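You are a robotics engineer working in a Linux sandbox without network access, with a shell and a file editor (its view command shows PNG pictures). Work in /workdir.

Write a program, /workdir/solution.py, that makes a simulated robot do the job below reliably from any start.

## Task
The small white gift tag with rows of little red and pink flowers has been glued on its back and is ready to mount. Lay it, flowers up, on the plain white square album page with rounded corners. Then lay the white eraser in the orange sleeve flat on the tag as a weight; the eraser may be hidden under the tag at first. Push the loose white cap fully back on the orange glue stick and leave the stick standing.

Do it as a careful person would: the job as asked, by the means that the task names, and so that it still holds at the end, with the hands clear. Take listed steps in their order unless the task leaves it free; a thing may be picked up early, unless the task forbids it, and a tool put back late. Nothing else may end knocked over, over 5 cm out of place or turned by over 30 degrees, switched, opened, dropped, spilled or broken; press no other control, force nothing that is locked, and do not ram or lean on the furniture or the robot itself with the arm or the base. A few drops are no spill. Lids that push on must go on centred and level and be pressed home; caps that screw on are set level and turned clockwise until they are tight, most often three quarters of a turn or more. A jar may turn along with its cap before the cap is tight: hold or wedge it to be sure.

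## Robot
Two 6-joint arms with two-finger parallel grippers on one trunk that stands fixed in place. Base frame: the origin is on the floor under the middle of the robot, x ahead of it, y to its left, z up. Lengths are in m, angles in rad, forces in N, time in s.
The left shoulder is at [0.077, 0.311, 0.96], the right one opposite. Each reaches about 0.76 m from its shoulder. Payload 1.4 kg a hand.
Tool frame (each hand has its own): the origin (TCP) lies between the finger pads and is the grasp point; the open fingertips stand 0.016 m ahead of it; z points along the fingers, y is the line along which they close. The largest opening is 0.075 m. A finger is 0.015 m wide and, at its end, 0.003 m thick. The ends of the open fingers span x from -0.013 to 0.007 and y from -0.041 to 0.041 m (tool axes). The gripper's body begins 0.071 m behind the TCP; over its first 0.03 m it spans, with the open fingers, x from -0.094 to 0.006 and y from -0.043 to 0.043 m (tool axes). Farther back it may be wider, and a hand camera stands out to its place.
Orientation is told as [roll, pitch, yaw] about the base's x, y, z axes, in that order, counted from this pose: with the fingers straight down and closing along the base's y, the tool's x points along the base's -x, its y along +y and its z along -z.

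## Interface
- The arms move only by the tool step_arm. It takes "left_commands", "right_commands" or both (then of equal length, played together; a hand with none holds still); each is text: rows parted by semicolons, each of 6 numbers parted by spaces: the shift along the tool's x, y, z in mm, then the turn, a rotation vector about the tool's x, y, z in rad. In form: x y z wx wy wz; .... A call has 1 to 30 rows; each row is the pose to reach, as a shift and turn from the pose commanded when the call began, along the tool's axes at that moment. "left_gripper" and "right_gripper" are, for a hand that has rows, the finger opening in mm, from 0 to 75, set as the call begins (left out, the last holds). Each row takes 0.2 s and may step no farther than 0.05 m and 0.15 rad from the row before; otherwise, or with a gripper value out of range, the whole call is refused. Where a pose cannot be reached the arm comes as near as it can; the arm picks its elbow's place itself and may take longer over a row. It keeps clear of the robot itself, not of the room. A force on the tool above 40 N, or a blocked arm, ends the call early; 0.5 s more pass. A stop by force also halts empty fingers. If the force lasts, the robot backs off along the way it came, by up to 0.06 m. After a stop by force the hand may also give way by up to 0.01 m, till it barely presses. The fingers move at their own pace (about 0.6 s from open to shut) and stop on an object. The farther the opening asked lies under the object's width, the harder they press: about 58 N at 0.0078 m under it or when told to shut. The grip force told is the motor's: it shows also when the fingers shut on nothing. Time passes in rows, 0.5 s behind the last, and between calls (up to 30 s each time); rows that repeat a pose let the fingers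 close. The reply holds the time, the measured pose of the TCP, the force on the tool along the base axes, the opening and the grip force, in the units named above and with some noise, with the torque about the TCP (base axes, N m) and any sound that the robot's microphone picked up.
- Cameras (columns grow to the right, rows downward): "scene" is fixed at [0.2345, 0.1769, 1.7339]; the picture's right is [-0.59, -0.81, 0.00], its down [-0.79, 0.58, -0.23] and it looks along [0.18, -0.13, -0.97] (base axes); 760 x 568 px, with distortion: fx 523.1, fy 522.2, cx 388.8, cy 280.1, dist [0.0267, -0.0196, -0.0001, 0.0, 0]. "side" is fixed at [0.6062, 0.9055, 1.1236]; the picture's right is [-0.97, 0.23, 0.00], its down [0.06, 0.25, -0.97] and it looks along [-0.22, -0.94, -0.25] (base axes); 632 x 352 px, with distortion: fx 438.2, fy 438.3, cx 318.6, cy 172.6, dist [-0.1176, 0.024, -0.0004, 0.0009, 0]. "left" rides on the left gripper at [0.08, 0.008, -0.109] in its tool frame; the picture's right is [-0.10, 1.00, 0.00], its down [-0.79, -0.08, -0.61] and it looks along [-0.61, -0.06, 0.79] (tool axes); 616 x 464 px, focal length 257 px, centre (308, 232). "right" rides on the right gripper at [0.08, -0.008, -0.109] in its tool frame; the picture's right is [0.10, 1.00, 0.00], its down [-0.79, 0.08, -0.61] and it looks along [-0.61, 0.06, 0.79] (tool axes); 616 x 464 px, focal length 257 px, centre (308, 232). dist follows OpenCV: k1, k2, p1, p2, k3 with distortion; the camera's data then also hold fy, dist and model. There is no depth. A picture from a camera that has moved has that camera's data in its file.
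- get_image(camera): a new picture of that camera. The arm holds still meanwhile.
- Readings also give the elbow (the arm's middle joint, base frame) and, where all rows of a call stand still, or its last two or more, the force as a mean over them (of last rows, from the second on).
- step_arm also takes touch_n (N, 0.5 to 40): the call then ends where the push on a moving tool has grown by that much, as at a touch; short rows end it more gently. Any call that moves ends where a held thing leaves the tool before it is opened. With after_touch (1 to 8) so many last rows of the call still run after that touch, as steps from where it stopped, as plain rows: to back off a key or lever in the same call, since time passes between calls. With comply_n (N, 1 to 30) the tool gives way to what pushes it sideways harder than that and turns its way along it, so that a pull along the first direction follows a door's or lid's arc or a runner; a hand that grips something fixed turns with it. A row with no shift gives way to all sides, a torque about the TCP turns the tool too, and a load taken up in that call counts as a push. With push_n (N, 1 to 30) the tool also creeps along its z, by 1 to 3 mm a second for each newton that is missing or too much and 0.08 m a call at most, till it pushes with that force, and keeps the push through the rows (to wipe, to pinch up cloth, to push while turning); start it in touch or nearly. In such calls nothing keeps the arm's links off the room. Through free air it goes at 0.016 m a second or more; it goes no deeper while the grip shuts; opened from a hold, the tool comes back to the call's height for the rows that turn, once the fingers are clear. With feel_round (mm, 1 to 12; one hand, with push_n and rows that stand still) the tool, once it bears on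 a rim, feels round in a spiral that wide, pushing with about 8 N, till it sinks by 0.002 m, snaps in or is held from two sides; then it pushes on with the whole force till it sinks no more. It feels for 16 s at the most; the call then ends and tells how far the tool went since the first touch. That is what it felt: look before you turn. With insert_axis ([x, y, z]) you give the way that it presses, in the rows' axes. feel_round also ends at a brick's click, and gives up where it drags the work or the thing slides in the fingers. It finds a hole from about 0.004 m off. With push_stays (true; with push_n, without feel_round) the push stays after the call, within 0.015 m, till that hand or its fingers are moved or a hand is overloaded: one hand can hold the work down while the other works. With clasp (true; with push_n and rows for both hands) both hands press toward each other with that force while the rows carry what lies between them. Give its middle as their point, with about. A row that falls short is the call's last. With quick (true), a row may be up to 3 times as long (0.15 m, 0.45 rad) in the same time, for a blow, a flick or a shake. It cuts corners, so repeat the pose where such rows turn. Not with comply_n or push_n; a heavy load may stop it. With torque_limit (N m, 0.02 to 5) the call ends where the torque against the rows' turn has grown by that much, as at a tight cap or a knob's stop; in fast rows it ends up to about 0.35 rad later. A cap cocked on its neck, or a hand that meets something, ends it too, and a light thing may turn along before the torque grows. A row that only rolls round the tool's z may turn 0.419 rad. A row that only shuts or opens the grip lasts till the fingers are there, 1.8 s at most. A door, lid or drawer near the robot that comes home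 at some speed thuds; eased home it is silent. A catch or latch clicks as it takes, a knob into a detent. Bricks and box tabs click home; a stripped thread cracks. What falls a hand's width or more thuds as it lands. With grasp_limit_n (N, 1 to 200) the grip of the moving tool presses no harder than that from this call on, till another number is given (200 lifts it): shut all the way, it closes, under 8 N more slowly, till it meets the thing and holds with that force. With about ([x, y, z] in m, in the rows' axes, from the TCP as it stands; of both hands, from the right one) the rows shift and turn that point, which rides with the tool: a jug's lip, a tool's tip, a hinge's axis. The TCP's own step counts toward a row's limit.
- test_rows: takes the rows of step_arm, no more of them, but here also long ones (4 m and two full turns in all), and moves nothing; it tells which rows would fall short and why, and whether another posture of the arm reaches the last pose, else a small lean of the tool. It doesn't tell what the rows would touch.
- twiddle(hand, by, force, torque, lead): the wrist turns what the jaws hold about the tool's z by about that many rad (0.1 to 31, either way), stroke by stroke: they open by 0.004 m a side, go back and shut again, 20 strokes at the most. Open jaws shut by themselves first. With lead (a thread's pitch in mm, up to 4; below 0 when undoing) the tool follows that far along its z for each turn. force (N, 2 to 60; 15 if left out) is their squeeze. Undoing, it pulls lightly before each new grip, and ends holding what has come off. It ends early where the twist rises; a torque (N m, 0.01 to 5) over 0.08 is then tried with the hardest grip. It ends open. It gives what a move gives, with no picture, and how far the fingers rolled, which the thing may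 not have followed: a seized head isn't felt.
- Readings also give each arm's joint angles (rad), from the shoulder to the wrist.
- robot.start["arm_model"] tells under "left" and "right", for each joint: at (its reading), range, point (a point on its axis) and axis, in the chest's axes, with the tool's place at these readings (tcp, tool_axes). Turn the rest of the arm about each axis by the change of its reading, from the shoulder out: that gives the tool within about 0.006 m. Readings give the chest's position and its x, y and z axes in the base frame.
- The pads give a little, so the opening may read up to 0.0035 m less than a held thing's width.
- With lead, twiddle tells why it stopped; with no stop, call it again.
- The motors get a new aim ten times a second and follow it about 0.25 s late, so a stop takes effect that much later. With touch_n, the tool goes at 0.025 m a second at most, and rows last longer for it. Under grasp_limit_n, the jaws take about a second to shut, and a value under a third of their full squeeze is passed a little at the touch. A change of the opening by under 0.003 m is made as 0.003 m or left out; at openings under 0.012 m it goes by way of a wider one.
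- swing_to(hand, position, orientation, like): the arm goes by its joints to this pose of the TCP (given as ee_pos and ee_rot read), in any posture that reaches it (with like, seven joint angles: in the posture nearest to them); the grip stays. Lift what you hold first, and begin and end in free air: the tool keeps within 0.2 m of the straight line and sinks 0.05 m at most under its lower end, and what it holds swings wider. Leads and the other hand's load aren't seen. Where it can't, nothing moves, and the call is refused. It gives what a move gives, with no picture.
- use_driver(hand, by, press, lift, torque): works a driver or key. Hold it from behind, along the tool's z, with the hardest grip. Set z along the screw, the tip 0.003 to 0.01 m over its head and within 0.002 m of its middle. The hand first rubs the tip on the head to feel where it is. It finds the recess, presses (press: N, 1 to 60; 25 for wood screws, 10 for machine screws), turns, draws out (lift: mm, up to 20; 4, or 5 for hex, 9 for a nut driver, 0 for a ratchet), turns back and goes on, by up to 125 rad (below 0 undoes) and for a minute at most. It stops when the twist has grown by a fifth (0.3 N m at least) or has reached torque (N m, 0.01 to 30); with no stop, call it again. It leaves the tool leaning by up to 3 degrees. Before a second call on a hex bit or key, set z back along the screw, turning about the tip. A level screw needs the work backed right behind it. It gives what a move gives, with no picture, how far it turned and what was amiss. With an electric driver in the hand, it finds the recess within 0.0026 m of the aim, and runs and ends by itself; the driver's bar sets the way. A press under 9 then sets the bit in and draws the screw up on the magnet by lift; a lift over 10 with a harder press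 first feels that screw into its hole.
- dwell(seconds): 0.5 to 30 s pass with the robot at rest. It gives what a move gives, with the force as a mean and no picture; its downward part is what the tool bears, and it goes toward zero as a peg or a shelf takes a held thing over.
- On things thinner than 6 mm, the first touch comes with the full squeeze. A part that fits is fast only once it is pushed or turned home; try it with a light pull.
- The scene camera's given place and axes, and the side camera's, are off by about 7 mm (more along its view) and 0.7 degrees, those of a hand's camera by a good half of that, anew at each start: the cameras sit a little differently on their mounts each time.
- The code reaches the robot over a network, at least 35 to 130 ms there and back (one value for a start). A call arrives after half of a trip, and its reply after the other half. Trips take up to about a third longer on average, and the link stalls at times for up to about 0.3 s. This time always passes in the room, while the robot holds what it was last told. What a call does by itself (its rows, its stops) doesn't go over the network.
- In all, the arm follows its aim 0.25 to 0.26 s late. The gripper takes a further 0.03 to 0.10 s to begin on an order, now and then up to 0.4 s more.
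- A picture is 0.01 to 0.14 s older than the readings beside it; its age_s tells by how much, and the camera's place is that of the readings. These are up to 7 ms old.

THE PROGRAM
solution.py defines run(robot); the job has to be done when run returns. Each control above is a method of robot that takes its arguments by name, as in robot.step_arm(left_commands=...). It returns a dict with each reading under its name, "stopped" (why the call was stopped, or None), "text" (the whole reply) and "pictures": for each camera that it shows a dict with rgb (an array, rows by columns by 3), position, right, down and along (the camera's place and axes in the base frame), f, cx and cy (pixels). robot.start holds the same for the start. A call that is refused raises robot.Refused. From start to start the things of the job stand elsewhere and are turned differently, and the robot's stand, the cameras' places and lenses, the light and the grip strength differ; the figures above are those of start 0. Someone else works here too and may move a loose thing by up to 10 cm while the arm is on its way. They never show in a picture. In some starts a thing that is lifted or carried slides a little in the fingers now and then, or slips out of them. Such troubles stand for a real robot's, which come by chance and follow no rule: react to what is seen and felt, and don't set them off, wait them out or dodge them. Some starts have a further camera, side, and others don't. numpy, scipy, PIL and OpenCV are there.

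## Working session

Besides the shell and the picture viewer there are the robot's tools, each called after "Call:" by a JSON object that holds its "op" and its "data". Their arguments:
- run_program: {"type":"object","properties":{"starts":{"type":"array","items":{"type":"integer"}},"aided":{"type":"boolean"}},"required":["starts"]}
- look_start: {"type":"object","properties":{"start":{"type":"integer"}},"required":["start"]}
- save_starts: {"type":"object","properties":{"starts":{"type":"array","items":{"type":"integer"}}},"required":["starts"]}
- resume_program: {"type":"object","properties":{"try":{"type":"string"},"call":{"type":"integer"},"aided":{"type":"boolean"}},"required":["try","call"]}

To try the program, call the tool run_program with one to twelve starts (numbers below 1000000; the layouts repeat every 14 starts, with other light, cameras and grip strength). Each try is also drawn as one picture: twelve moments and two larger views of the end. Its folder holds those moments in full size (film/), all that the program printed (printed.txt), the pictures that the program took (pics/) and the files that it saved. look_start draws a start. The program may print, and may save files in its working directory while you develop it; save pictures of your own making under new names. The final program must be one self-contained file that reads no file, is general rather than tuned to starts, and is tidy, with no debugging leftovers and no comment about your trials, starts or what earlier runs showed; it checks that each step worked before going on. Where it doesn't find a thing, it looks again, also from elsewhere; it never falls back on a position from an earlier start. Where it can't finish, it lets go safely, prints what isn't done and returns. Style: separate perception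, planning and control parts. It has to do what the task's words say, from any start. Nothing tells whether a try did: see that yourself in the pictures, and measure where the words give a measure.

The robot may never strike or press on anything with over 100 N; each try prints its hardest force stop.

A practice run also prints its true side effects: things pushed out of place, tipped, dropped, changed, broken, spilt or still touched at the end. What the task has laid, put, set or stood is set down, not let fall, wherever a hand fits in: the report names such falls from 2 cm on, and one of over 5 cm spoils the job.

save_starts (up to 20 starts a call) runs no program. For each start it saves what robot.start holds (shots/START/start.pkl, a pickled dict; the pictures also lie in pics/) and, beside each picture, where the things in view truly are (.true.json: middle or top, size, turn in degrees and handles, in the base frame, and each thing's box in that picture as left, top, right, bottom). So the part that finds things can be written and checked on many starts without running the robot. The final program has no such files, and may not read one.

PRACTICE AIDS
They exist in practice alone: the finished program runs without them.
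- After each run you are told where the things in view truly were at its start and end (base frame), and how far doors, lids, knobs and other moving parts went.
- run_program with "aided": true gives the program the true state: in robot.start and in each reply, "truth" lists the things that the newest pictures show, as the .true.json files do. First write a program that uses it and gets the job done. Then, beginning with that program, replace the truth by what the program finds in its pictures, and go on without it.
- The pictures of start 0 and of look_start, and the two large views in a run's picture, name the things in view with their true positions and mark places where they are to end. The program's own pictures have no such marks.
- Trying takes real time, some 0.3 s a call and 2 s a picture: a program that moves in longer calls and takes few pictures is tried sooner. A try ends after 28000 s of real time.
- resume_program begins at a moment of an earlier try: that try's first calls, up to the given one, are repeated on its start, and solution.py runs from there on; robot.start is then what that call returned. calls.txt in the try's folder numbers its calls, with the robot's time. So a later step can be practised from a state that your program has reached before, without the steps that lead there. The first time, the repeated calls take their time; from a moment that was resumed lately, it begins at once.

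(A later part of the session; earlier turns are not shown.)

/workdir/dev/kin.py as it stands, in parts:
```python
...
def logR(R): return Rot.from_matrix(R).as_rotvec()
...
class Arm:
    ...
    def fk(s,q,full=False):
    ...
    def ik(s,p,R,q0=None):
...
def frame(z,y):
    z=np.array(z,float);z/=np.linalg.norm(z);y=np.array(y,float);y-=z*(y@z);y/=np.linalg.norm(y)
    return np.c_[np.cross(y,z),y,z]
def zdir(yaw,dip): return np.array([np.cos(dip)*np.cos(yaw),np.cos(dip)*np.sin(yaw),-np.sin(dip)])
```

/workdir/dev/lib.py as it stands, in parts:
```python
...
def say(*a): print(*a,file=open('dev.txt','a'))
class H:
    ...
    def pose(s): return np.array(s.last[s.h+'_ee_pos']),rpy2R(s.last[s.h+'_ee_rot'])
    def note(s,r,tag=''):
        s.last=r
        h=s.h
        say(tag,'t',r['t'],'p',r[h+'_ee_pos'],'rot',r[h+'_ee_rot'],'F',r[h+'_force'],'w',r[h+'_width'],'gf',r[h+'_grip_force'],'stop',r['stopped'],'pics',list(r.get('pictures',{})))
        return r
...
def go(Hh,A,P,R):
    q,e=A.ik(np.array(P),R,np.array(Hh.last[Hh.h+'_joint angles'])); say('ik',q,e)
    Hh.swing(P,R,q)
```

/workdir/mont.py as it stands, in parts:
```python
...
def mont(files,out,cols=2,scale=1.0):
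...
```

Call:
{"op": "run_program", "data": {"starts": [2,5], "aided": true}}

```text
start 2: the program ran to its end; ended at 49 s after 64 calls; force stops 0; side effects: none; picture: runs/008_start2/film.png
truly, at the start (base frame, m): floral tag middle [0.499, 0.26, 0.772], turned -90.0 degrees; album page middle [0.594, 0.105, 0.76], turned 44.0 degrees; eraser middle [0.5, 0.26, 0.766], turned -90.0 degrees; glue stick middle [0.596, -0.162, 0.803], turned -56.0 degrees; glue stick cap middle [0.44, -0.15, 0.777], turned -90.0 degrees; glue core middle [0.596, -0.162, 0.823], slid to -0.0 (shut 0.0, open 0.012); glue stick knob middle [0.596, -0.162, 0.764], turned to -0.0 degrees (shut 0.0, open 720.0)
truly, at the end (base frame, m): floral tag middle [0.499, 0.26, 0.772], turned -90.0 degrees; album page middle [0.594, 0.105, 0.76], turned 44.0 degrees; eraser middle [0.5, 0.26, 0.766], turned -90.0 degrees; glue stick middle [0.596, -0.162, 0.803], turned -56.0 degrees; glue core middle [0.596, -0.162, 0.823], slid to -0.0 (shut 0.0, open 0.012); glue stick knob middle [0.596, -0.162, 0.764], turned to -0.0 degrees (shut 0.0, open 720.0); glue stick cap middle [0.44, -0.15, 0.777], turned -90.0 degrees; offcut card middle [0.779, -0.171, 0.76], turned 19.0 degrees; pear card middle [0.775, -0.118, 0.776], turned 23.0 degrees; ruler middle [0.816, -0.221, 0.762], turned -33.0 degrees; bone folder middle [0.786, -0.061, 0.765], turned -174.0 degrees; rubber stamp middle [0.7, -0.46, 0.792], turned -80.0 degrees; punch pliers middle [0.863, -0.147, 0.775], turned 22.0 degrees; pliers handle middle [0.866, -0.191, 0.774], turned to -0.0 degrees (shut 0.0, open 8.0); luggage tag middle [0.869, -0.171, 0.763], turned -179.0 degrees; luggage tag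 middle [0.886, -0.134, 0.764], turned 159.0 degrees
truly, parts that move: glue core slides from 0 (shut) to 12 (open) mm: -0 at the start, -0 to -0 on the way, -0 at the end; glue stick knob turns from 0 (shut) to 720 (open) degrees: -0 at the start, -0 to -0 on the way, -0 at the end; pliers handle turns from 0 (shut) to 8 (open) degrees: -0 at the start, -0 to -0 on the way, -0 at the end

start 5: the program ran to its end; ended at 56 s after 64 calls; force stops 0; side effects: none; picture: runs/008_start5/film.png
truly, at the start (base frame, m): floral tag middle [0.499, 0.21, 0.772], turned -90.0 degrees; album page middle [0.452, 0.008, 0.76], turned 45.0 degrees; eraser middle [0.5, 0.21, 0.766], turned -90.0 degrees; glue stick middle [0.591, -0.196, 0.803], turned 0.0 degrees; glue stick cap middle [0.44, -0.2, 0.777], turned -90.0 degrees; glue core middle [0.591, -0.196, 0.823], slid to -0.0 (shut 0.0, open 0.012); glue stick knob middle [0.591, -0.196, 0.764], turned to -0.0 degrees (shut 0.0, open 720.0)
truly, at the end (base frame, m): floral tag middle [0.499, 0.21, 0.772], turned -90.0 degrees; album page middle [0.452, 0.008, 0.76], turned 45.0 degrees; eraser middle [0.5, 0.21, 0.766], turned -90.0 degrees; glue stick middle [0.591, -0.196, 0.803], turned 0.0 degrees; glue core middle [0.591, -0.196, 0.823], slid to -0.0 (shut 0.0, open 0.012); glue stick knob middle [0.591, -0.196, 0.764], turned to -0.0 degrees (shut 0.0, open 720.0); glue stick cap middle [0.44, -0.2, 0.777], turned -90.0 degrees; pear card middle [0.775, -0.168, 0.776], turned 23.0 degrees; offcut card middle [0.779, -0.221, 0.76], turned 19.0 degrees; bone folder middle [0.786, -0.111, 0.765], turned -174.0 degrees; ruler middle [0.816, -0.271, 0.762], turned -33.0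 degrees; punch pliers middle [0.863, -0.197, 0.775], turned 22.0 degrees; pliers handle middle [0.866, -0.241, 0.774], turned to -0.0 degrees (shut 0.0, open 8.0); luggage tag middle [0.869, -0.221, 0.763], turned -179.0 degrees; luggage tag middle [0.875, -0.177, 0.763], turned 178.0 degrees; luggage tag middle [0.886, -0.184, 0.764], turned 159.0 degrees
truly, parts that move: glue core slides from 0 (shut) to 12 (open) mm: -0 at the start, -0 to -0 on the way, -0 at the end; glue stick knob turns from 0 (shut) to 720 (open) degrees: -0 at the start, -0 to -0 on the way, -0 at the end; pliers handle turns from 0 (shut) to 8 (open) degrees: -0 at the start, -0 to -0 on the way, -0 at the end
```

```bash
cd /workdir; python3 - <<'E'
import pickle,numpy as np
try:
    import matplotlib; matplotlib.use('Agg'); import matplotlib.pyplot as plt
except Exception as e: print(e); raise
fig,ax=plt.subplots(6,2,figsize=(16,13))
for c,s in enumerate([2,5]):
    D=pickle.load(open(f'runs/008_start{s}/fr.pkl','rb'))
    qc=np.array([d[0] for d in D]); qm=np.array([d[1] for d in D])
    for k,j in enumerate([0,1,3,4,5,6]):
        ax[k,c].plot(qc[:,j],'.-'); ax[k,c].plot(qm[:,j],'.-'); ax[k,c].grid()
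plt.tight_layout(); plt.savefig('v/a.png',dpi=90)
E
```

```text
No module named 'matplotlib'Traceback (most recent call last):
  File "<stdin>", line 3, in <module>
ModuleNotFoundError: No module named 'matplotlib'
```

View /workdir/v/a.png

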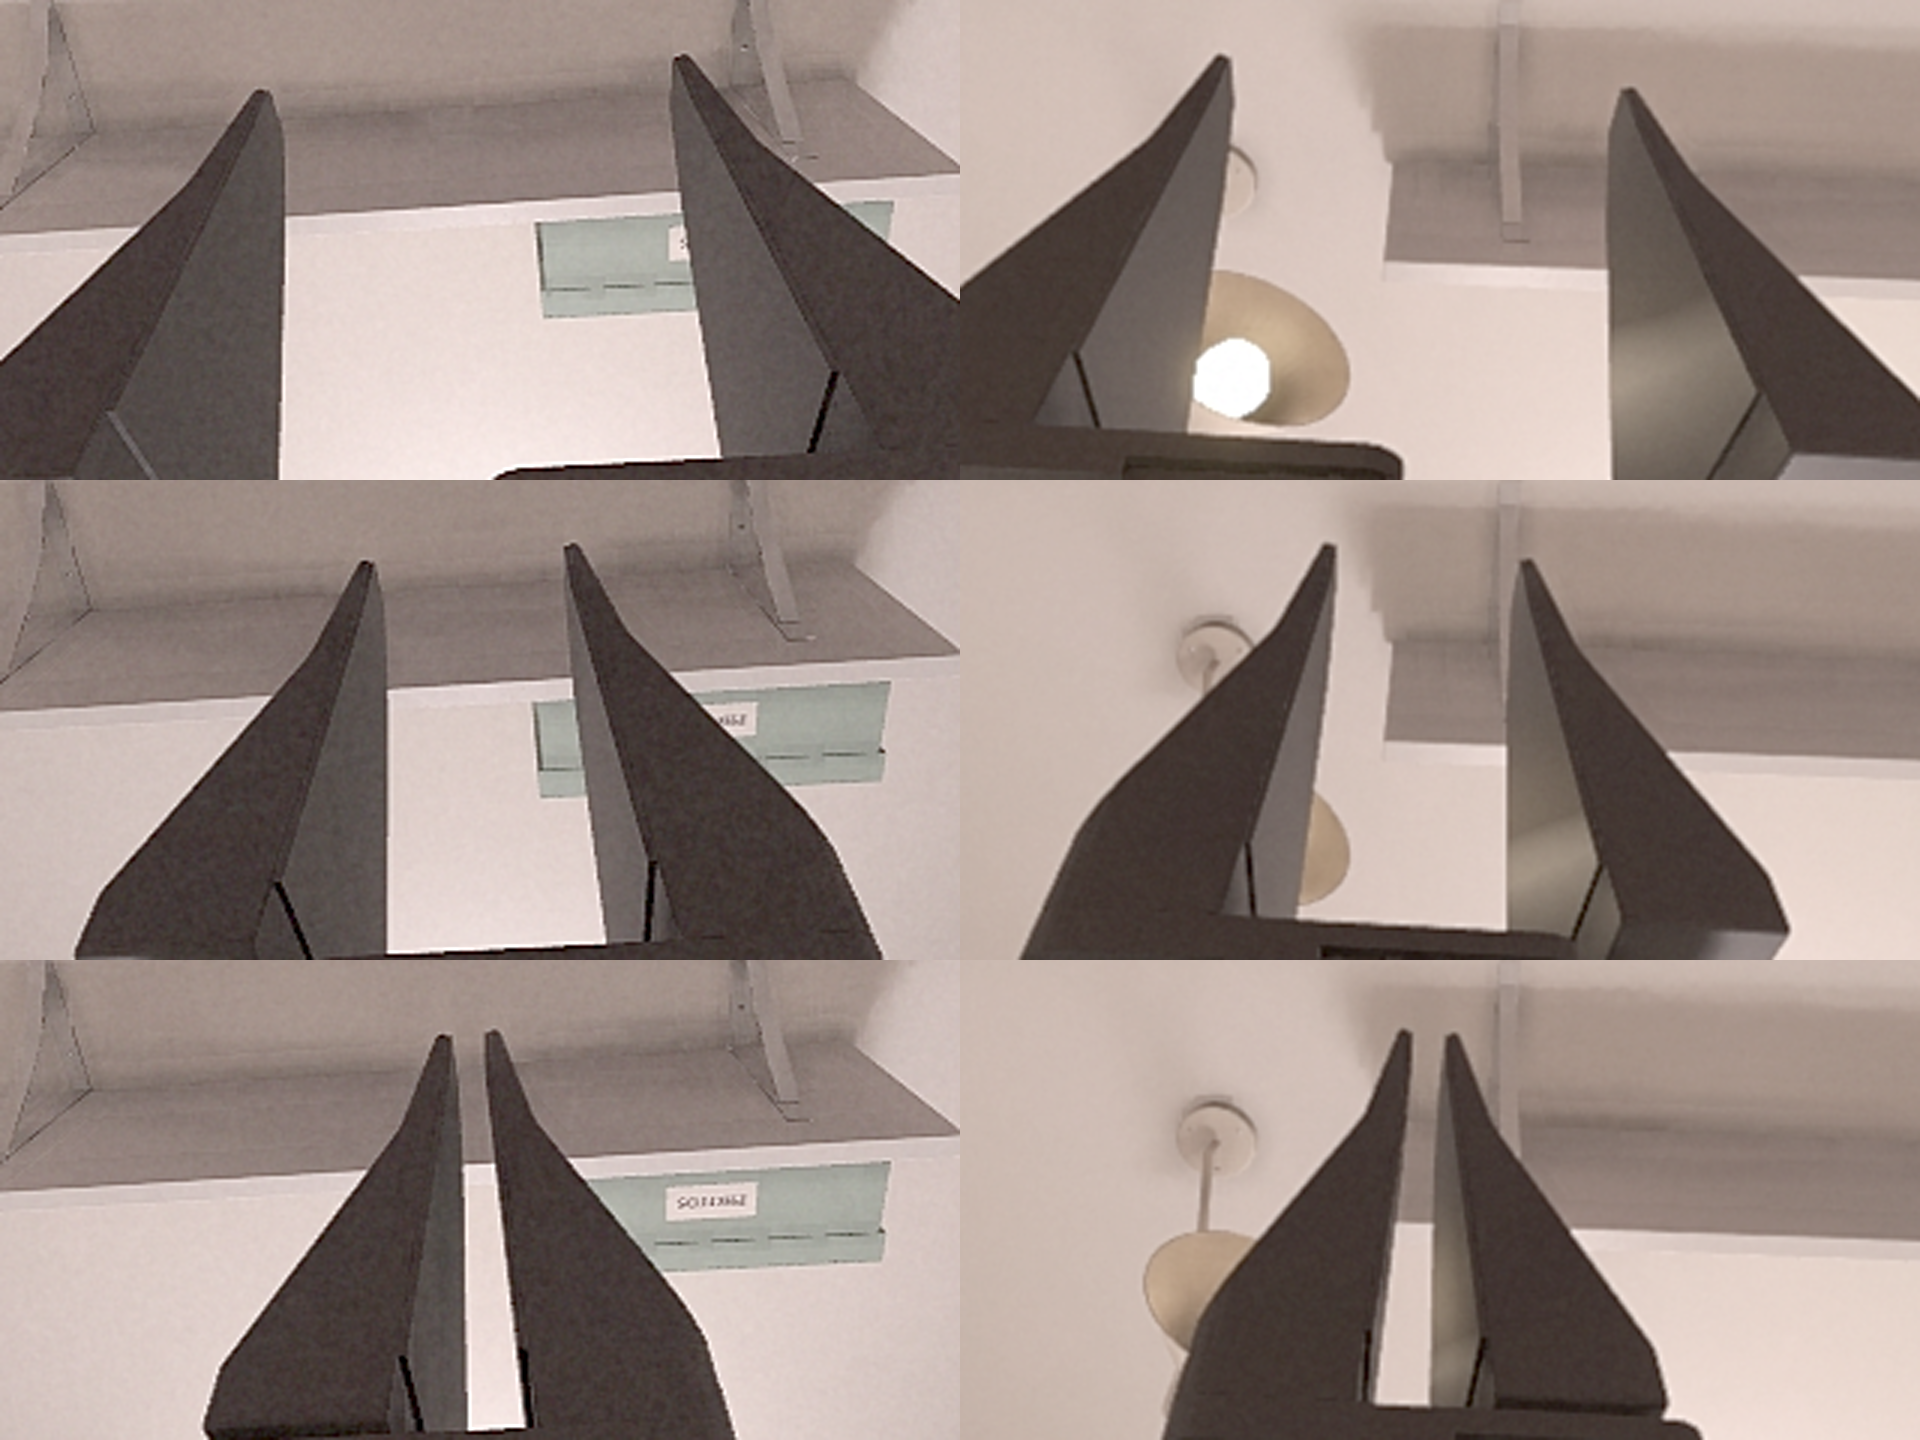

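```bash
cd /workdir; cat > plot.py <<'E'
import cv2,numpy as np
def plot(series,w=700,h=170,title=''):
    im=np.full((h,w,3),255,np.uint8); a=np.concatenate(series); lo,hi=a.min(),a.max()+1e-9
    for s,c in zip(series,[(200,0,0),(0,0,220),(0,150,0),(0,150,200)]):
        p=np.c_[10+np.arange(len(s))*(w-20)/max(1,len(s)-1),h-8-(np.array(s)-lo)/(hi-lo)*(h-16)].astype(np.int32)
        cv2.polylines(im,[p],False,c,1,cv2.LINE_AA)
        for q in p: cv2.circle(im,tuple(map(int,q)),2,c,-1)
    cv2.putText(im,'%s %.4f..%.4f'%(title,lo,hi),(5,14),0,0.45,(0,0,0))
    return im
E
python3 - <<'E'
import pickle,numpy as np
from plot import plot; from mont import mont
ims=[]
for j in [0,1,3,4,5,6]:
  for s in [2,5]:
    D=pickle.load(open(f'runs/008_start{s}/fr.pkl','rb'))
    qc=np.array([d[0] for d in D]); qm=np.array([d[1] for d in D])
    ims.append(plot([qc[:,j],qm[:,j]],title='j%d'%j))
    print(s,j,((qc-qm)[:,j]*1000).round().astype(int).tolist())
mont(ims,'v/p.png',2)
E
```

```text
2 0 [2, 4, 3, 4, 4, 3, 5, 6, 4, 5, 4, 6, 2, 3, 3, 0, -1, -4, -5, -6, -8, -2, -3, -4, -6, -5, -5, -6, -2, -5, -4, -2, -5, -3, -4, -2, -1, 0, 2, 5, 4, 4, 3, 1, 2, 4, 3, 4, 4, 5, 6, 4, -7, 4, -8, 6, -1, 2, 5, 1, -1, -3, 1]
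5 0 [2, 4, 3, 4, 4, 3, 5, 4, 4, 5, 4, 6, 5, 5, 3, 0, -1, -2, -3, -5, -4, -4, -3, -4, -4, -3, -5, -6, -7, -1, -3, -2, -4, -1, -3, -2, -1, 2, 2, 3, 6, 5, 7, 5, 4, 4, 5, 3, 2, 3, 3, 6, -7, 8, -8, 4, -4, 6, 7, 5, -5, -5, -4]
2 1 [10, 12, 15, 11, 14, 17, 7, 10, 13, 16, 13, 16, 19, 13, 10, 7, 4, 3, 0, -3, -6, -9, -12, -15, -18, -20, -14, -17, -17, -20, -23, -19, -22, -23, -24, -17, -12, -7, -4, -3, 2, 3, 6, 9, 12, 13, 15, 18, 15, 17, 18, 21, -7, 17, -19, 14, -24, 17, 12, 17, -18, -16, -17]
5 1 [12, 15, 11, 12, 15, 16, 16, 15, 18, 8, 11, 14, 17, 11, 6, 3, 0, -3, -4, -7, -10, -13, -11, -16, -17, -18, -16, -19, -22, -23, -12, -15, -18, -18, -21, -20, -19, -14, -11, -8, -5, -2, 1, 4, 7, 6, 9, 12, 13, 16, 5, 8, -16, 12, -18, 17, -21, 15, 13, 13, -16, -18, -14]
2 3 [-17, -11, -14, -8, -10, -13, -4, -7, -10, -13, -9, -12, -15, -7, -2, 1, 4, 8, 4, 7, 10, 1, 4, 4, 8, 11, 4, 7, 10, 11, 14, 9, 12, 13, 16, 3, -3, -6, -9, -2, -5, -8, -11, -7, -10, -11, -12, -15, -11, -14, -17, -20, 8, -19, 9, -13, 7, -10, -11, -14, 10, 6, 7]
5 3 [-2, -5, -4, -7, -12, -13, -16, -14, -17, -3, -6, -9, -12, -4, 1, 4, 7, -3, 0, 0, 3, 6, -3, 0, 3, 6, 7, 10, 13, 16, 0, 3, 6, 9, 12, 13, 10, 2, 2, -1, -4, -8, -1, -4, -7, -1, -4, -9, -10, -13, 3, 0, 9, -17, 5, -17, 10, -9, -7, -6, -3, 7, -1]
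2 4 [5, 5, 8, 2, 5, 8, -1, 2, 5, 8, 2, 5, 8, -1, -2, -5, -8, -13, -2, -5, -8, -1, -4, 0, -3, -6, -3, -6, -8, -11, -14, -3, -6, -9, -12, -1, 2, 5, 8, -3, 0, 3, 6, 1, 4, 3, 6, 9, 3, 5, 8, 11, -7, 12, -5, 7, -3, 11, 12, 13, -7, -5, -8]
5 4 [1, 4, 3, 5, 8, 11, 10, 10, 13, 0, 3, 6, 11, -2, -5, -8, -9, 2, -1, 3, 0, -5, 6, 3, -2, -3, -6, -9, -12, -13, 1, -2, -5, -8, -11, -12, -9, -1, -5, -2, 3, 6, 0, 3, 6, -1, 2, 5, 6, 9, -4, -1, -6, 10, -9, 10, -6, 6, 6, 5, -1, -8, 0]
2 5 [-1, 0, 3, 4, 5, 8, 8, 11, 7, 8, 9, 12, 3, 6, 5, 2, -1, -2, -7, -10, -11, -2, -5, -6, -9, -11, -10, -11, -4, -7, -8, -8, -11, -8, -10, -7, -6, -1, 0, 3, 6, 7, 8, 1, 4, 3, 6, 8, 4, 7, 8, 9, -7, 9, -12, 6, -1, 6, 10, 5, -7, -10, -2]
5 5 [-3, 0, -1, 2, 5, 3, 4, 2, 5, 3, 6, 7, 10, 10, 7, 4, 1, -2, -4, -3, -4, -7, -3, -6, -9, -5, -8, -11, -13, -2, -3, -4, -7, -3, -6, -6, -4, -1, 0, 3, 6, 5, 8, 4, 7, 3, 5, 6, 2, 3, 6, 9, -7, 6, -5, 2, -6, 7, 10, 10, -5, -8, -13]
2 6 [0, 3, 4, 6, 3, 5, 1, 4, 5, 8, 4, 5, 3, 1, -1, -4, -7, -4, -7, -9, -10, -6, -9, -5, -8, -9, -5, -5, -4, -7, -8, -6, -9, -5, -6, -4, -1, 2, 5, 8, 9, 2, 3, 2, 4, 0, 1, 2, 7, 3, 4, 4, -5, 4, -7, 0, -4, 4, 3, 3, -2, -3, -3]
5 6 [-2, 1, 3, 6, 7, 5, 4, 5, 7, 3, 2, 3, 5, 1, -2, -4, -7, -3, -4, -7, -8, -9, -5, -7, -6, 0, -3, -5, -8, -4, -5, -6, -9, -3, -5, -6, -3, 0, 3, 4, 7, 2, 5, 8, 7, 3, 4, 4, 0, 3, 4, 7, -4, 5, -5, 4, -6, 4, 1, 8, -5, -3, -6]
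```

View /workdir/v/p.png

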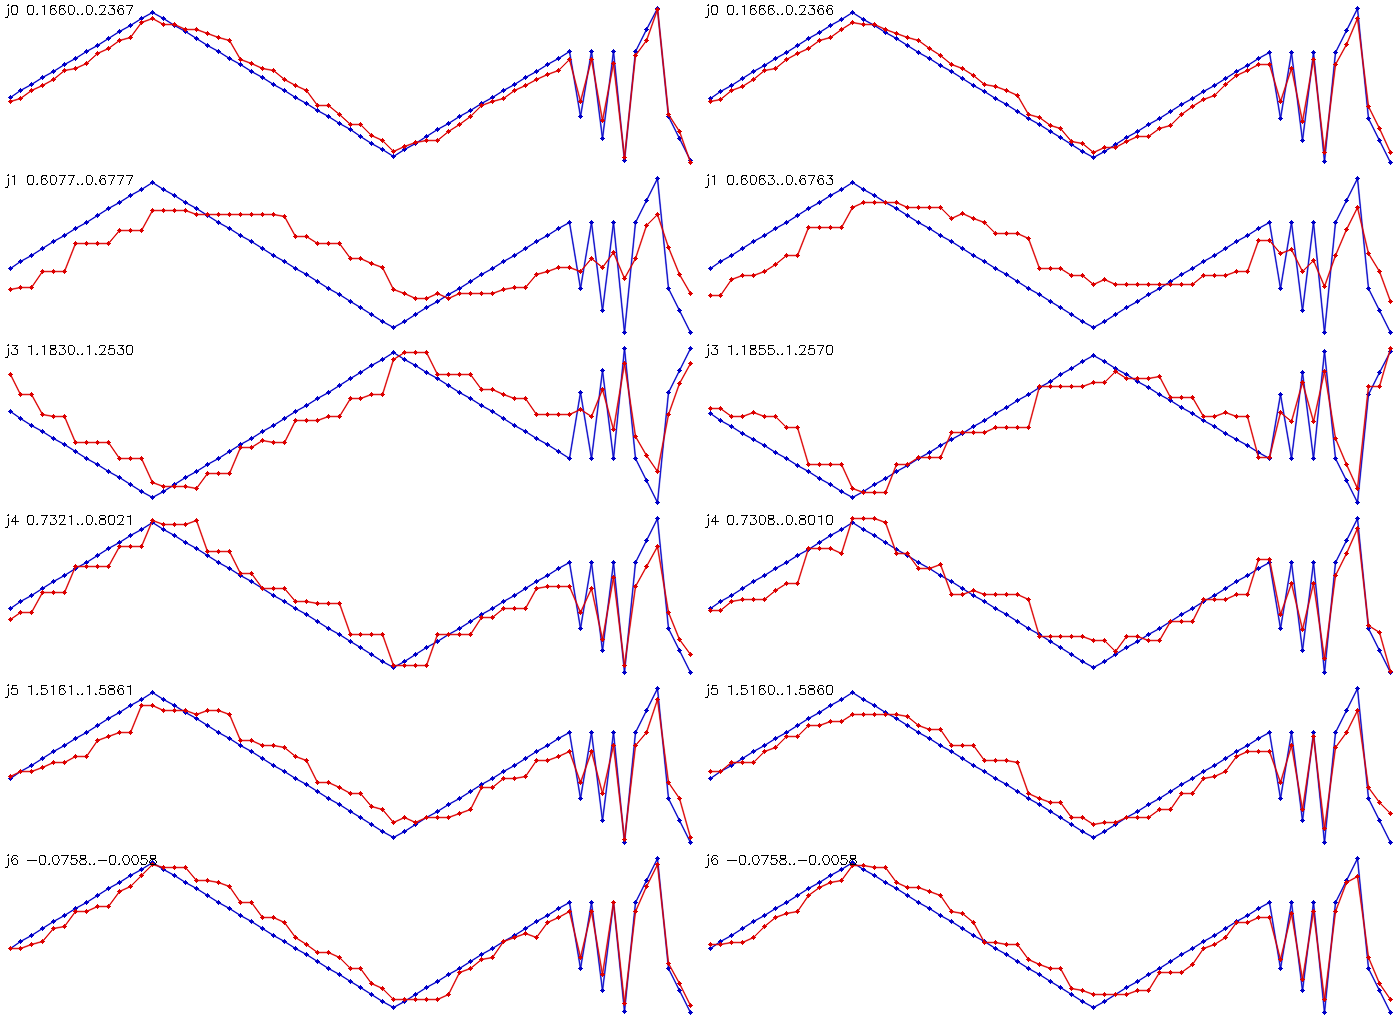

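```bash
cd /workdir; cat > dev/e6.py <<'E'
def run(robot):
    Rh=H(robot,'right'); B=Arm(robot.start,'right')
    R=frame(zdir(0.25,np.radians(60)),[-np.sin(.25),np.cos(.25),0])
    P=np.array([0.56,-0.2,0.93])
    go(Rh,B,P,R)
    r=robot.get_image(camera='right'); say(list(r)); p=r['pictures']['right']; pp,RR=Rh.pose(); say(RR.T@(p['position']-pp),RR.T@p['along'])
    q0,_=B.ik(P,R,np.array(Rh.last['right_joint angles']))
    cmd=[P,R]; D=[]
    def meas(): return B.ik(*Rh.pose(),np.array(Rh.last['right_joint angles']))[0]
    def play(qs):
        rows=[]
        for q in qs:
            p,RR=B.fk(q); rows.append(np.r_[1000*cmd[1].T@(p-cmd[0]),logR(cmd[1].T@RR)])
        Rh.note(robot.step_arm(right_commands=';'.join('%.3f %.3f %.3f %.6f %.6f %.6f'%tuple(r) for r in rows))); cmd[:]=[p,RR]
    d=np.array([.004,.016,0,.009,.006,.007,.005]); rng=np.random.default_rng(1)
    out={}
    for js in ([0,1],[3,5],[4,6]):
        m=np.zeros(7); m[js]=1
        for a in [1.2,1.5,1.8,2.1,2.4,2.8,3.3]:
            for sg in (1,-1):
                q=meas(); play([q+sg*a*d*m,q]); say('pulse',js,a,sg,((meas()-q)*1000*sg).round(1))
    for name in ['dither','ramp']:
      for k in range(8):
        g=P+rng.uniform(-.004,.004,3); qg,_=B.ik(g,R,q0)
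        if name=='dither': play([qg+d*a*(-1)**i for i,a in enumerate([2.6,2.4,2.2,2,1.85,1.7,1.55,1.4,1.25,1.1,1,.8,0])])
        else:
            qu,_=B.ik(g+[0,0,.025],R,q0); play([qu]); play([qu+(qg-qu)*t+np.clip((qg-qu)/.004,-1,1)*d for t in (.25,.5,.75,1)])
        say(name,((Rh.pose()[0]-g)*1000).round(1),((meas()-qg)*1000).round(1))
E
cat dev/kin.py dev/lib.py dev/e6.py > solution.py
```

```text
(no output)
```

Call:
{"op": "run_program", "data": {"starts": [2], "aided": true}}

```text
start 2: the program crashed; ended at 42 s after 45 calls; force stops 0; side effects: none; picture: runs/009_start2/film.png
truly, at the start (base frame, m): floral tag middle [0.499, 0.26, 0.772], turned -90.0 degrees; album page middle [0.594, 0.105, 0.76], turned 44.0 degrees; eraser middle [0.5, 0.26, 0.766], turned -90.0 degrees; glue stick middle [0.596, -0.162, 0.803], turned -56.0 degrees; glue stick cap middle [0.44, -0.15, 0.777], turned -90.0 degrees; glue core middle [0.596, -0.162, 0.823], slid to -0.0 (shut 0.0, open 0.012); glue stick knob middle [0.596, -0.162, 0.764], turned to -0.0 degrees (shut 0.0, open 720.0)
truly, at the end (base frame, m): floral tag middle [0.499, 0.26, 0.772], turned -90.0 degrees; album page middle [0.594, 0.105, 0.76], turned 44.0 degrees; eraser middle [0.5, 0.26, 0.766], turned -90.0 degrees; glue stick middle [0.596, -0.162, 0.803], turned -56.0 degrees; glue core middle [0.596, -0.162, 0.823], slid to -0.0 (shut 0.0, open 0.012); glue stick knob middle [0.596, -0.162, 0.764], turned to -0.0 degrees (shut 0.0, open 720.0); glue stick cap middle [0.44, -0.15, 0.777], turned -90.0 degrees; offcut card middle [0.779, -0.171, 0.76], turned 19.0 degrees; pear card middle [0.775, -0.118, 0.776], turned 23.0 degrees; ruler middle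 [0.816, -0.221, 0.762], turned -33.0 degrees; rubber stamp middle [0.7, -0.46, 0.792], turned -80.0 degrees; bone folder middle [0.786, -0.061, 0.765], turned -174.0 degrees; punch pliers middle [0.863, -0.147, 0.775], turned 22.0 degrees; pliers handle middle [0.866, -0.191, 0.774], turned to -0.0 degrees (shut 0.0, open 8.0); luggage tag middle [0.869, -0.171, 0.763], turned -179.0 degrees; luggage tag middle [0.886, -0.134, 0.764], turned 159.0 degrees
truly, parts that move: glue core slides from 0 (shut) to 12 (open) mm: -0 at the start, -0 to -0 on the way, -0 at the end; glue stick knob turns from 0 (shut) to 720 (open) degrees: -0 at the start, -0 to -0 on the way, -0 at the end; pliers handle turns from 0 (shut) to 8 (open) degrees: -0 at the start, -0 to -0 on the way, -0 at the end
Traceback (most recent call last):
  File "solution.py", line 103, in run
    if name=='dither': play([qg+d*a*(-1)**i for i,a in enumerate([2.6,2.4,2.2,2,1.85,1.7,1.55,1.4,1.25,1.1,1,.8,0])])
                       ~~~~^^^^^^^^^^^^^^^^^^^^^^^^^^^^^^^^^^^^^^^^^^^^^^^^^^^^^^^^^^^^^^^^^^^^^^^^^^^^^^^^^^^^^^^^^^
  File "solution.py", line 92, in play
    Rh.note(robot.step_arm(right_commands=';'.join('%.3f %.3f %.3f %.6f %.6f %.6f'%tuple(r) for r in rows))); cmd[:]=[p,RR]
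            ~~~~~~~~~~~~~~^^^^^^^^^^^^^^^^^^^^^^^^^^^^^^^^^^^^^^^^^^^^^^^^^^^^^^^^^^^^^^^^^^^^^^^^^^^^^^^^^
Refused: row 2 steps farther than a row can; nothing moved
```

```bash
cd /workdir; grep -v '^ t ' $(ls -d runs/* | tail -1)/dev.txt | cut -c1-330
```

```text
ik [ 0.1927  0.6337  0.      1.227   0.7581  1.5421 -0.0498] 1.8708450547002293e-06
swing t 1.0 p [0.5605, -0.2026, 0.9313] rot [0.003, -0.53, 0.233] F [-7.7, -2.1, -1.9] w 0.0751 gf 0.1 stop None pics []
['stopped', 'text', 'taken', 'truth', 'pictures']
[ 0.0791 -0.0078 -0.1108] [-0.6098  0.0604  0.7901]
pulse [0, 1] 1.2 1 [-1.   6.6  0.  -9.1  7.4  2.2 -1.9]
pulse [0, 1] 1.2 -1 [-1.8  2.6 -0.  -1.3 -1.2  0.1  0.2]
pulse [0, 1] 1.5 1 [ -1.7   5.7   0.  -10.5   9.8   0.3   0.1]
pulse [0, 1] 1.5 -1 [ 3.4  0.7 -0.   0.3 -4.   0.5  1.3]
pulse [0, 1] 1.8 1 [ 0.9  2.8  0.  -0.6  3.6  1.7 -1.1]
pulse [0, 1] 1.8 -1 [ 3.1  1.5 -0.   1.1 -3.7  2.5  1. ]
pulse [0, 1] 2.1 1 [-1.5 10.   0.  11.5 -8.4 -2.1 -1.7]
pulse [0, 1] 2.1 -1 [-0.2 10.7 -0.  -1.8  0.4 -3.7 -0.4]
pulse [0, 1] 2.4 1 [-0.  17.6  0.   0.8  0.6 -0.2  1.3]
pulse [0, 1] 2.4 -1 [ 0.8  5.  -0.  -0.7 -1.3  0.5  0.7]
pulse [0, 1] 2.8 1 [ 0.3 18.1  0.  -1.9  1.8  1.4  0.7]
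pulse [0, 1] 2.8 -1 [ 2.8 11.5 -0.   5.3 -5.8 -1.1  0.4]
pulse [0, 1] 3.3 1 [ 1.8 22.2  0.  -0.3  0.1  0.5 -1.5]
pulse [0, 1] 3.3 -1 [ 2.2 15.3 -0.   0.1 -3.3 -0.8 -1. ]
pulse [3, 5] 1.2 1 [-0.6 -0.7  0.  -5.5 10.2 -0.1 -0.7]
pulse [3, 5] 1.2 -1 [ 1.2 -0.3 -0.   6.6 -8.3  0.4  1.1]
pulse [3, 5] 1.5 1 [ 3.1  0.4  0.  -1.9  4.1  6.6  0.9]
pulse [3, 5] 1.5 -1 [-0.3 -0.2 -0.   2.8 -2.6  1.  -2. ]
pulse [3, 5] 1.8 1 [ 0.4 -1.1  0.  -3.8  7.8  2.3  0.3]
pulse [3, 5] 1.8 -1 [ 0.3 -1.2 -0.  -3.4 -0.5  3.9  0.4]
pulse [3, 5] 2.1 1 [ 0.4 -2.8  0.  15.8 -7.1  4.2  3.8]
pulse [3, 5] 2.1 -1 [  0.6   1.1  -0.  -12.1   7.9   3.1   0.6]
pulse [3, 5] 2.4 1 [ 1.2  2.9  0.   1.7 -0.8  2.8 -0.8]
pulse [3, 5] 2.4 -1 [ 1.  -4.2 -0.  12.9 -3.7  2.6  0.8]
pulse [3, 5] 2.8 1 [-1.6 -2.   0.   0.4  6.4  3.2  2.1]
pulse [3, 5] 2.8 -1 [-1.3  1.7 -0.  -3.7  0.8  4.7  1.6]
pulse [3, 5] 3.3 1 [0.4 4.1 0.  9.2 2.4 5.7 1.9]
pulse [3, 5] 3.3 -1 [-1.5  2.9 -0.   2.6  3.4  2.1 -0.6]
pulse [4, 6] 1.2 1 [-0.9  1.4  0.   2.3  7.5 -3.3 -1.9]
pulse [4, 6] 1.2 -1 [-1.  -0.3 -0.   0.8  1.5 -1.3 -0.9]
pulse [4, 6] 1.5 1 [ 0.3  1.8  0.  -2.3  2.4  0.2  0.2]
pulse [4, 6] 1.5 -1 [ 1.9  3.1 -0.  -4.   7.8  1.5  2.5]
pulse [4, 6] 1.8 1 [-1.4  3.   0.  -3.9  9.9 -0.3  4.9]
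pulse [4, 6] 1.8 -1 [-1.5  3.1 -0.  -6.1  7.   0.4  0.4]
pulse [4, 6] 2.1 1 [-0.2  1.1  0.  -1.1  2.   0.8  1.6]
pulse [4, 6] 2.1 -1 [-0.3  0.2 -0.   0.4 -0.6 -0.5  3.4]
pulse [4, 6] 2.4 1 [-1.7 -0.2  0.   2.8  0.4  0.3  4.8]
pulse [4, 6] 2.4 -1 [-2.1 -1.2 -0.   1.6 -4.4 -1.   2.8]
pulse [4, 6] 2.8 1 [-0.8  0.8  0.  -2.9  4.1  0.8  3.8]
pulse [4, 6] 2.8 -1 [ 1.5  2.  -0.  -2.9  0.9  1.6  6. ]
pulse [4, 6] 3.3 1 [-0.2 -0.3  0.  -0.2  8.5 -1.   6.1]
pulse [4, 6] 3.3 -1 [-1.6 -1.2 -0.   0.1 -0.9  1.3  3.1]
```

```bash
cd /workdir; cat > dev/e6.py <<'E'
def run(robot):
    Rh=H(robot,'right'); B=Arm(robot.start,'right')
    R=frame(zdir(0.25,np.radians(60)),[-np.sin(.25),np.cos(.25),0])
    P=np.array([0.56,-0.2,0.93])
    go(Rh,B,P,R)
    q0,_=B.ik(P,R,np.array(Rh.last['right_joint angles']))
    cmd=[P,R]; D=[]
    def meas(): return B.ik(*Rh.pose(),np.array(Rh.last['right_joint angles']))[0]
    def play(qs):
        rows=[]
        for q in qs:
            p,RR=B.fk(q); rows.append(np.r_[1000*cmd[1].T@(p-cmd[0]),logR(cmd[1].T@RR)])
        Rh.note(robot.step_arm(right_commands=';'.join('%.3f %.3f %.3f %.6f %.6f %.6f'%tuple(r) for r in rows))); cmd[:]=[p,RR]
    d=np.array([.004,.016,0,.009,.006,.007,.005]); rng=np.random.default_rng(1)
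    def rep(n): say(n,((Rh.pose()[0]-g)*1000).round(1),((meas()-qg)*1000).round(1)[[0,1,3,4,5,6]])
    for name in ['dither','ramp','iter']:
      for k in range(6):
        g=P+rng.uniform(-.004,.004,3); qg,_=B.ik(g,R,q0)
        if name=='dither': play([qg+d*[1,1,0,-1,1,-1,1]*a*(-1)**i for i,a in enumerate([2.6,2.45,2.3,2.15,2,1.85,1.7,1.55,1.4,1.25,1.1,1,.8,0])]); rep(name)
        elif name=='ramp':
            qu,_=B.ik(g+[0,0,.025],R,q0); play([qu]); play([qu+(qg-qu)*t+np.clip((qg-qu)/.004,-1,1)*d for t in (.25,.5,.75,1)]); rep(name)
        else:
            for i in range(5):
                e=qg-meas(); play([qg+np.clip(e/.002,-1,1)*d*0.9]); rep(name+str(i))
    for i in range(3): Rh.note(robot.dwell(seconds=.5)); rep('dwell')
    for i in range(4): play([B.ik(*cmd,qg)[0]]); rep('same')
E
cat dev/kin.py dev/lib.py dev/e6.py > solution.py
```

```text
(no output)
```

Call:
{"op": "run_program", "data": {"starts": [2], "aided": true}}

```text
start 2: the program ran to its end; ended at 64 s after 56 calls; force stops 0; side effects: none; picture: runs/010_start2/film.png
truly, at the start (base frame, m): floral tag middle [0.499, 0.26, 0.772], turned -90.0 degrees; album page middle [0.594, 0.105, 0.76], turned 44.0 degrees; eraser middle [0.5, 0.26, 0.766], turned -90.0 degrees; glue stick middle [0.596, -0.162, 0.803], turned -56.0 degrees; glue stick cap middle [0.44, -0.15, 0.777], turned -90.0 degrees; glue core middle [0.596, -0.162, 0.823], slid to -0.0 (shut 0.0, open 0.012); glue stick knob middle [0.596, -0.162, 0.764], turned to -0.0 degrees (shut 0.0, open 720.0)
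truly, at the end (base frame, m): floral tag middle [0.499, 0.26, 0.772], turned -90.0 degrees; album page middle [0.594, 0.105, 0.76], turned 44.0 degrees; eraser middle [0.5, 0.26, 0.766], turned -90.0 degrees; glue stick middle [0.596, -0.162, 0.803], turned -56.0 degrees; glue core middle [0.596, -0.162, 0.823], slid to -0.0 (shut 0.0, open 0.012); glue stick knob middle [0.596, -0.162, 0.764], turned to -0.0 degrees (shut 0.0, open 720.0); glue stick cap middle [0.44, -0.15, 0.777], turned -90.0 degrees; pear card middle [0.775, -0.118, 0.776], turned 23.0 degrees; offcut card middle [0.779, -0.171, 0.76], turned 19.0 degrees; ruler middle [0.816, -0.221, 0.762], turned -33.0 degrees; bone folder middle [0.786, -0.061, 0.765], turned -174.0 degrees; rubber stamp middle [0.7, -0.46, 0.792], turned -80.0 degrees; punch pliers middle [0.863, -0.147, 0.775], turned 22.0 degrees; pliers handle middle [0.866, -0.191, 0.774], turned to -0.0 degrees (shut 0.0, open 8.0); luggage tag middle [0.869, -0.171, 0.763], turned -179.0 degrees; luggage tag middle [0.886, -0.134, 0.764], turned 159.0 degrees
truly, parts that move: glue core slides from 0 (shut) to 12 (open) mm: -0 at the start, -0 to -0 on the way, -0 at the end; glue stick knob turns from 0 (shut) to 720 (open) degrees: -0 at the start, -0 to -0 on the way, -0 at the end; pliers handle turns from 0 (shut) to 8 (open) degrees: -0 at the start, -0 to -0 on the way, -0 at the end
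```

```bash
cd /workdir; grep -v '^ t ' $(ls -d runs/* | tail -1)/dev.txt | cut -c1-330
```

```text
ik [ 0.1927  0.6337  0.      1.227   0.7581  1.5421 -0.0498] 1.8708450547002293e-06
swing t 1.0 p [0.5583, -0.2029, 0.9293] rot [-0.004, -0.52, 0.244] F [1.9, -0.6, -0.2] w 0.0751 gf 0.1 stop None pics []
dither [-0.3 -1.  -3.4] [-2.6  5.5  2.2 -1.  -3.  -2.4]
dither [-1.5  0.6 -3.7] [ 1.5  1.6 10.  -4.9  0.1  2.8]
dither [-0.6  0.4 -2. ] [ 0.7  3.8 -0.1  1.9 -0.4  2.2]
dither [-0.8 -1.  -3.5] [-0.8  3.   7.  -3.5  2.9  0.9]
dither [-1.3 -0.1 -1.3] [-0.3 -1.9  7.2 -1.6 -2.  -0.4]
dither [-1.8  0.5  0.1] [ 1.8 -4.   5.1  2.5  0.6  0.6]
ramp [-0.4 -0.1 -2. ] [-0.   4.2 -0.6  2.  -0.2 -1. ]
ramp [-1.  -1.5 -0.5] [-2.9 -0.   0.4  5.4 -2.6 -5.3]
ramp [-0.9 -0.7  4.3] [ -1.  -11.    2.8   2.9  -1.3  -5. ]
ramp [-0.3  0.4 -3.3] [ 1.1  6.4  0.5 -0.3  0.4 -0.2]
ramp [-1.7 -0.4 -0.4] [ 0.7 -0.3 -0.3  8.1  2.8  0.3]
ramp [-0.7 -1.2  1.7] [-2.2 -2.9 -2.4  6.9 -1.  -2. ]
iter0 [-1.3  0.6 -1.2] [ 2.  -1.4  5.8 -0.9  2.2  3.4]
iter1 [-0.5 -0.9 -1.5] [-1.8 -1.   7.  -4.3 -1.3 -2.5]
iter2 [-0.9  0.6 -1.4] [ 1.3 -1.5  7.3 -4.2 -0.8 -1.5]
iter3 [-0.8 -0.4 -1.5] [-0.3  2.   0.8  2.7  1.1  1.4]
iter4 [1.1 1.  0.9] [ 0.3  2.1 -5.9  0.6 -4.  -1.4]
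iter0 [1.1 0.5 1.1] [ 2.4 -0.7 -1.3 -3.7  7.   4. ]
iter1 [-0.3 -0.  -0.1] [-0.3  2.4 -4.5  5.8 -1.5 -1.2]
iter2 [ 0.  -0.4  0.4] [ 1.  -4.2  6.4 -5.9  6.4  2.7]
iter3 [-1.5 -0.3 -1. ] [-0.7 -1.9  5.6  1.  -2.1 -0.7]
iter4 [-0.3 -0.3 -0.2] [-0.3  2.  -3.5  5.   1.   1.4]
iter0 [-0.1  1.2 -0.1] [ 0.8  2.4 -3.9  3.4 -5.  -0.2]
iter1 [-0.1  0.9  0.6] [ 2.7 -0.5 -1.3  1.3  3.3  2.4]
iter2 [ 0.6  0.8 -0.7] [ 1.5  1.9  0.3 -3.6  0.7  1.3]
iter3 [-0.  -0.2  0.6] [-0.4  0.2 -2.8  3.2 -0.1 -0.3]
iter4 [0.3 1.6 0.2] [ 3.1  3.1 -5.9  3.4  0.6  1. ]
iter0 [0.9 0.4 0.6] [ 0.2  2.9 -6.5  2.2  0.6  4.6]
iter1 [ 0.3  0.2 -0.1] [-0.6  2.4 -3.6  1.9 -3.3 -2.3]
iter2 [ 0.4 -0.2 -0.3] [ 1.4  1.1 -0.2 -1.5  6.7  3. ]
iter3 [-0.4 -0.4 -1.6] [-1.7  2.2  1.7 -0.1 -3.6 -1.5]
iter4 [0.5 0.8 0.5] [ 2.6 -0.8  0.5 -3.4  4.6  3.2]
iter0 [-0.6  0.2 -0.3] [-0.5 -2.5  5.3 -3.  -3.3  1.3]
iter1 [-0.7 -1.5 -1.9] [-1.6  2.7  1.   2.8  2.5 -1.6]
iter2 [1.1 2.3 1.2] [ 2.2 -0.5 -1.6 -5.1 -4.2  5.6]
iter3 [-1.4  0.  -2.5] [ 1.4 -0.9  9.7 -4.3  2.4  0.2]
iter4 [-0.4  0.6  0.2] [ 0.7  0.5 -2.3  3.4 -1.6  2.3]
iter0 [-1.3  2.2 -2. ] [ 4.5  1.3  4.5 -1.2  0.5  3.7]
iter1 [ 0.4 -0.3  0.9] [-1.   1.  -4.9  3.5  0.5  4.3]
iter2 [-0.2  0.1 -1.6] [ 0.5  1.1  4.2 -3.7  0.8 -0.5]
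iter3 [-1.   0.4 -0.4] [ 1.9  1.6 -2.7  6.5  2.8  0.6]
iter4 [-0.5 -0.1 -0.3] [ 0.6  1.3 -2.   4.2  2.  -0.4]
dwell [-0.6 -0.1 -0.3] [ 0.7  0.9 -1.3  3.9  2.  -0.4]
dwell [-0.6 -0.3 -0.3] [ 0.2  0.7 -1.   3.8  1.8 -0.8]
dwell [-0.6 -0.3 -0.2] [ 0.2  0.7 -1.4  4.2  1.8 -0.8]
same [-0.6 -0.3 -0.2] [ 0.2  0.7 -1.4  4.2  1.8 -0.8]
same [-0.6 -0.3 -0.2] [ 0.2  0.7 -1.4  4.2  1.8 -0.8]
same [-0.6 -0.3 -0.2] [ 0.2  0.7 -1.4  4.2  1.8 -0.8]
same [-0.6 -0.3 -0.2] [ 0.2  0.7 -1.4  4.2  1.8 -0.8]
```

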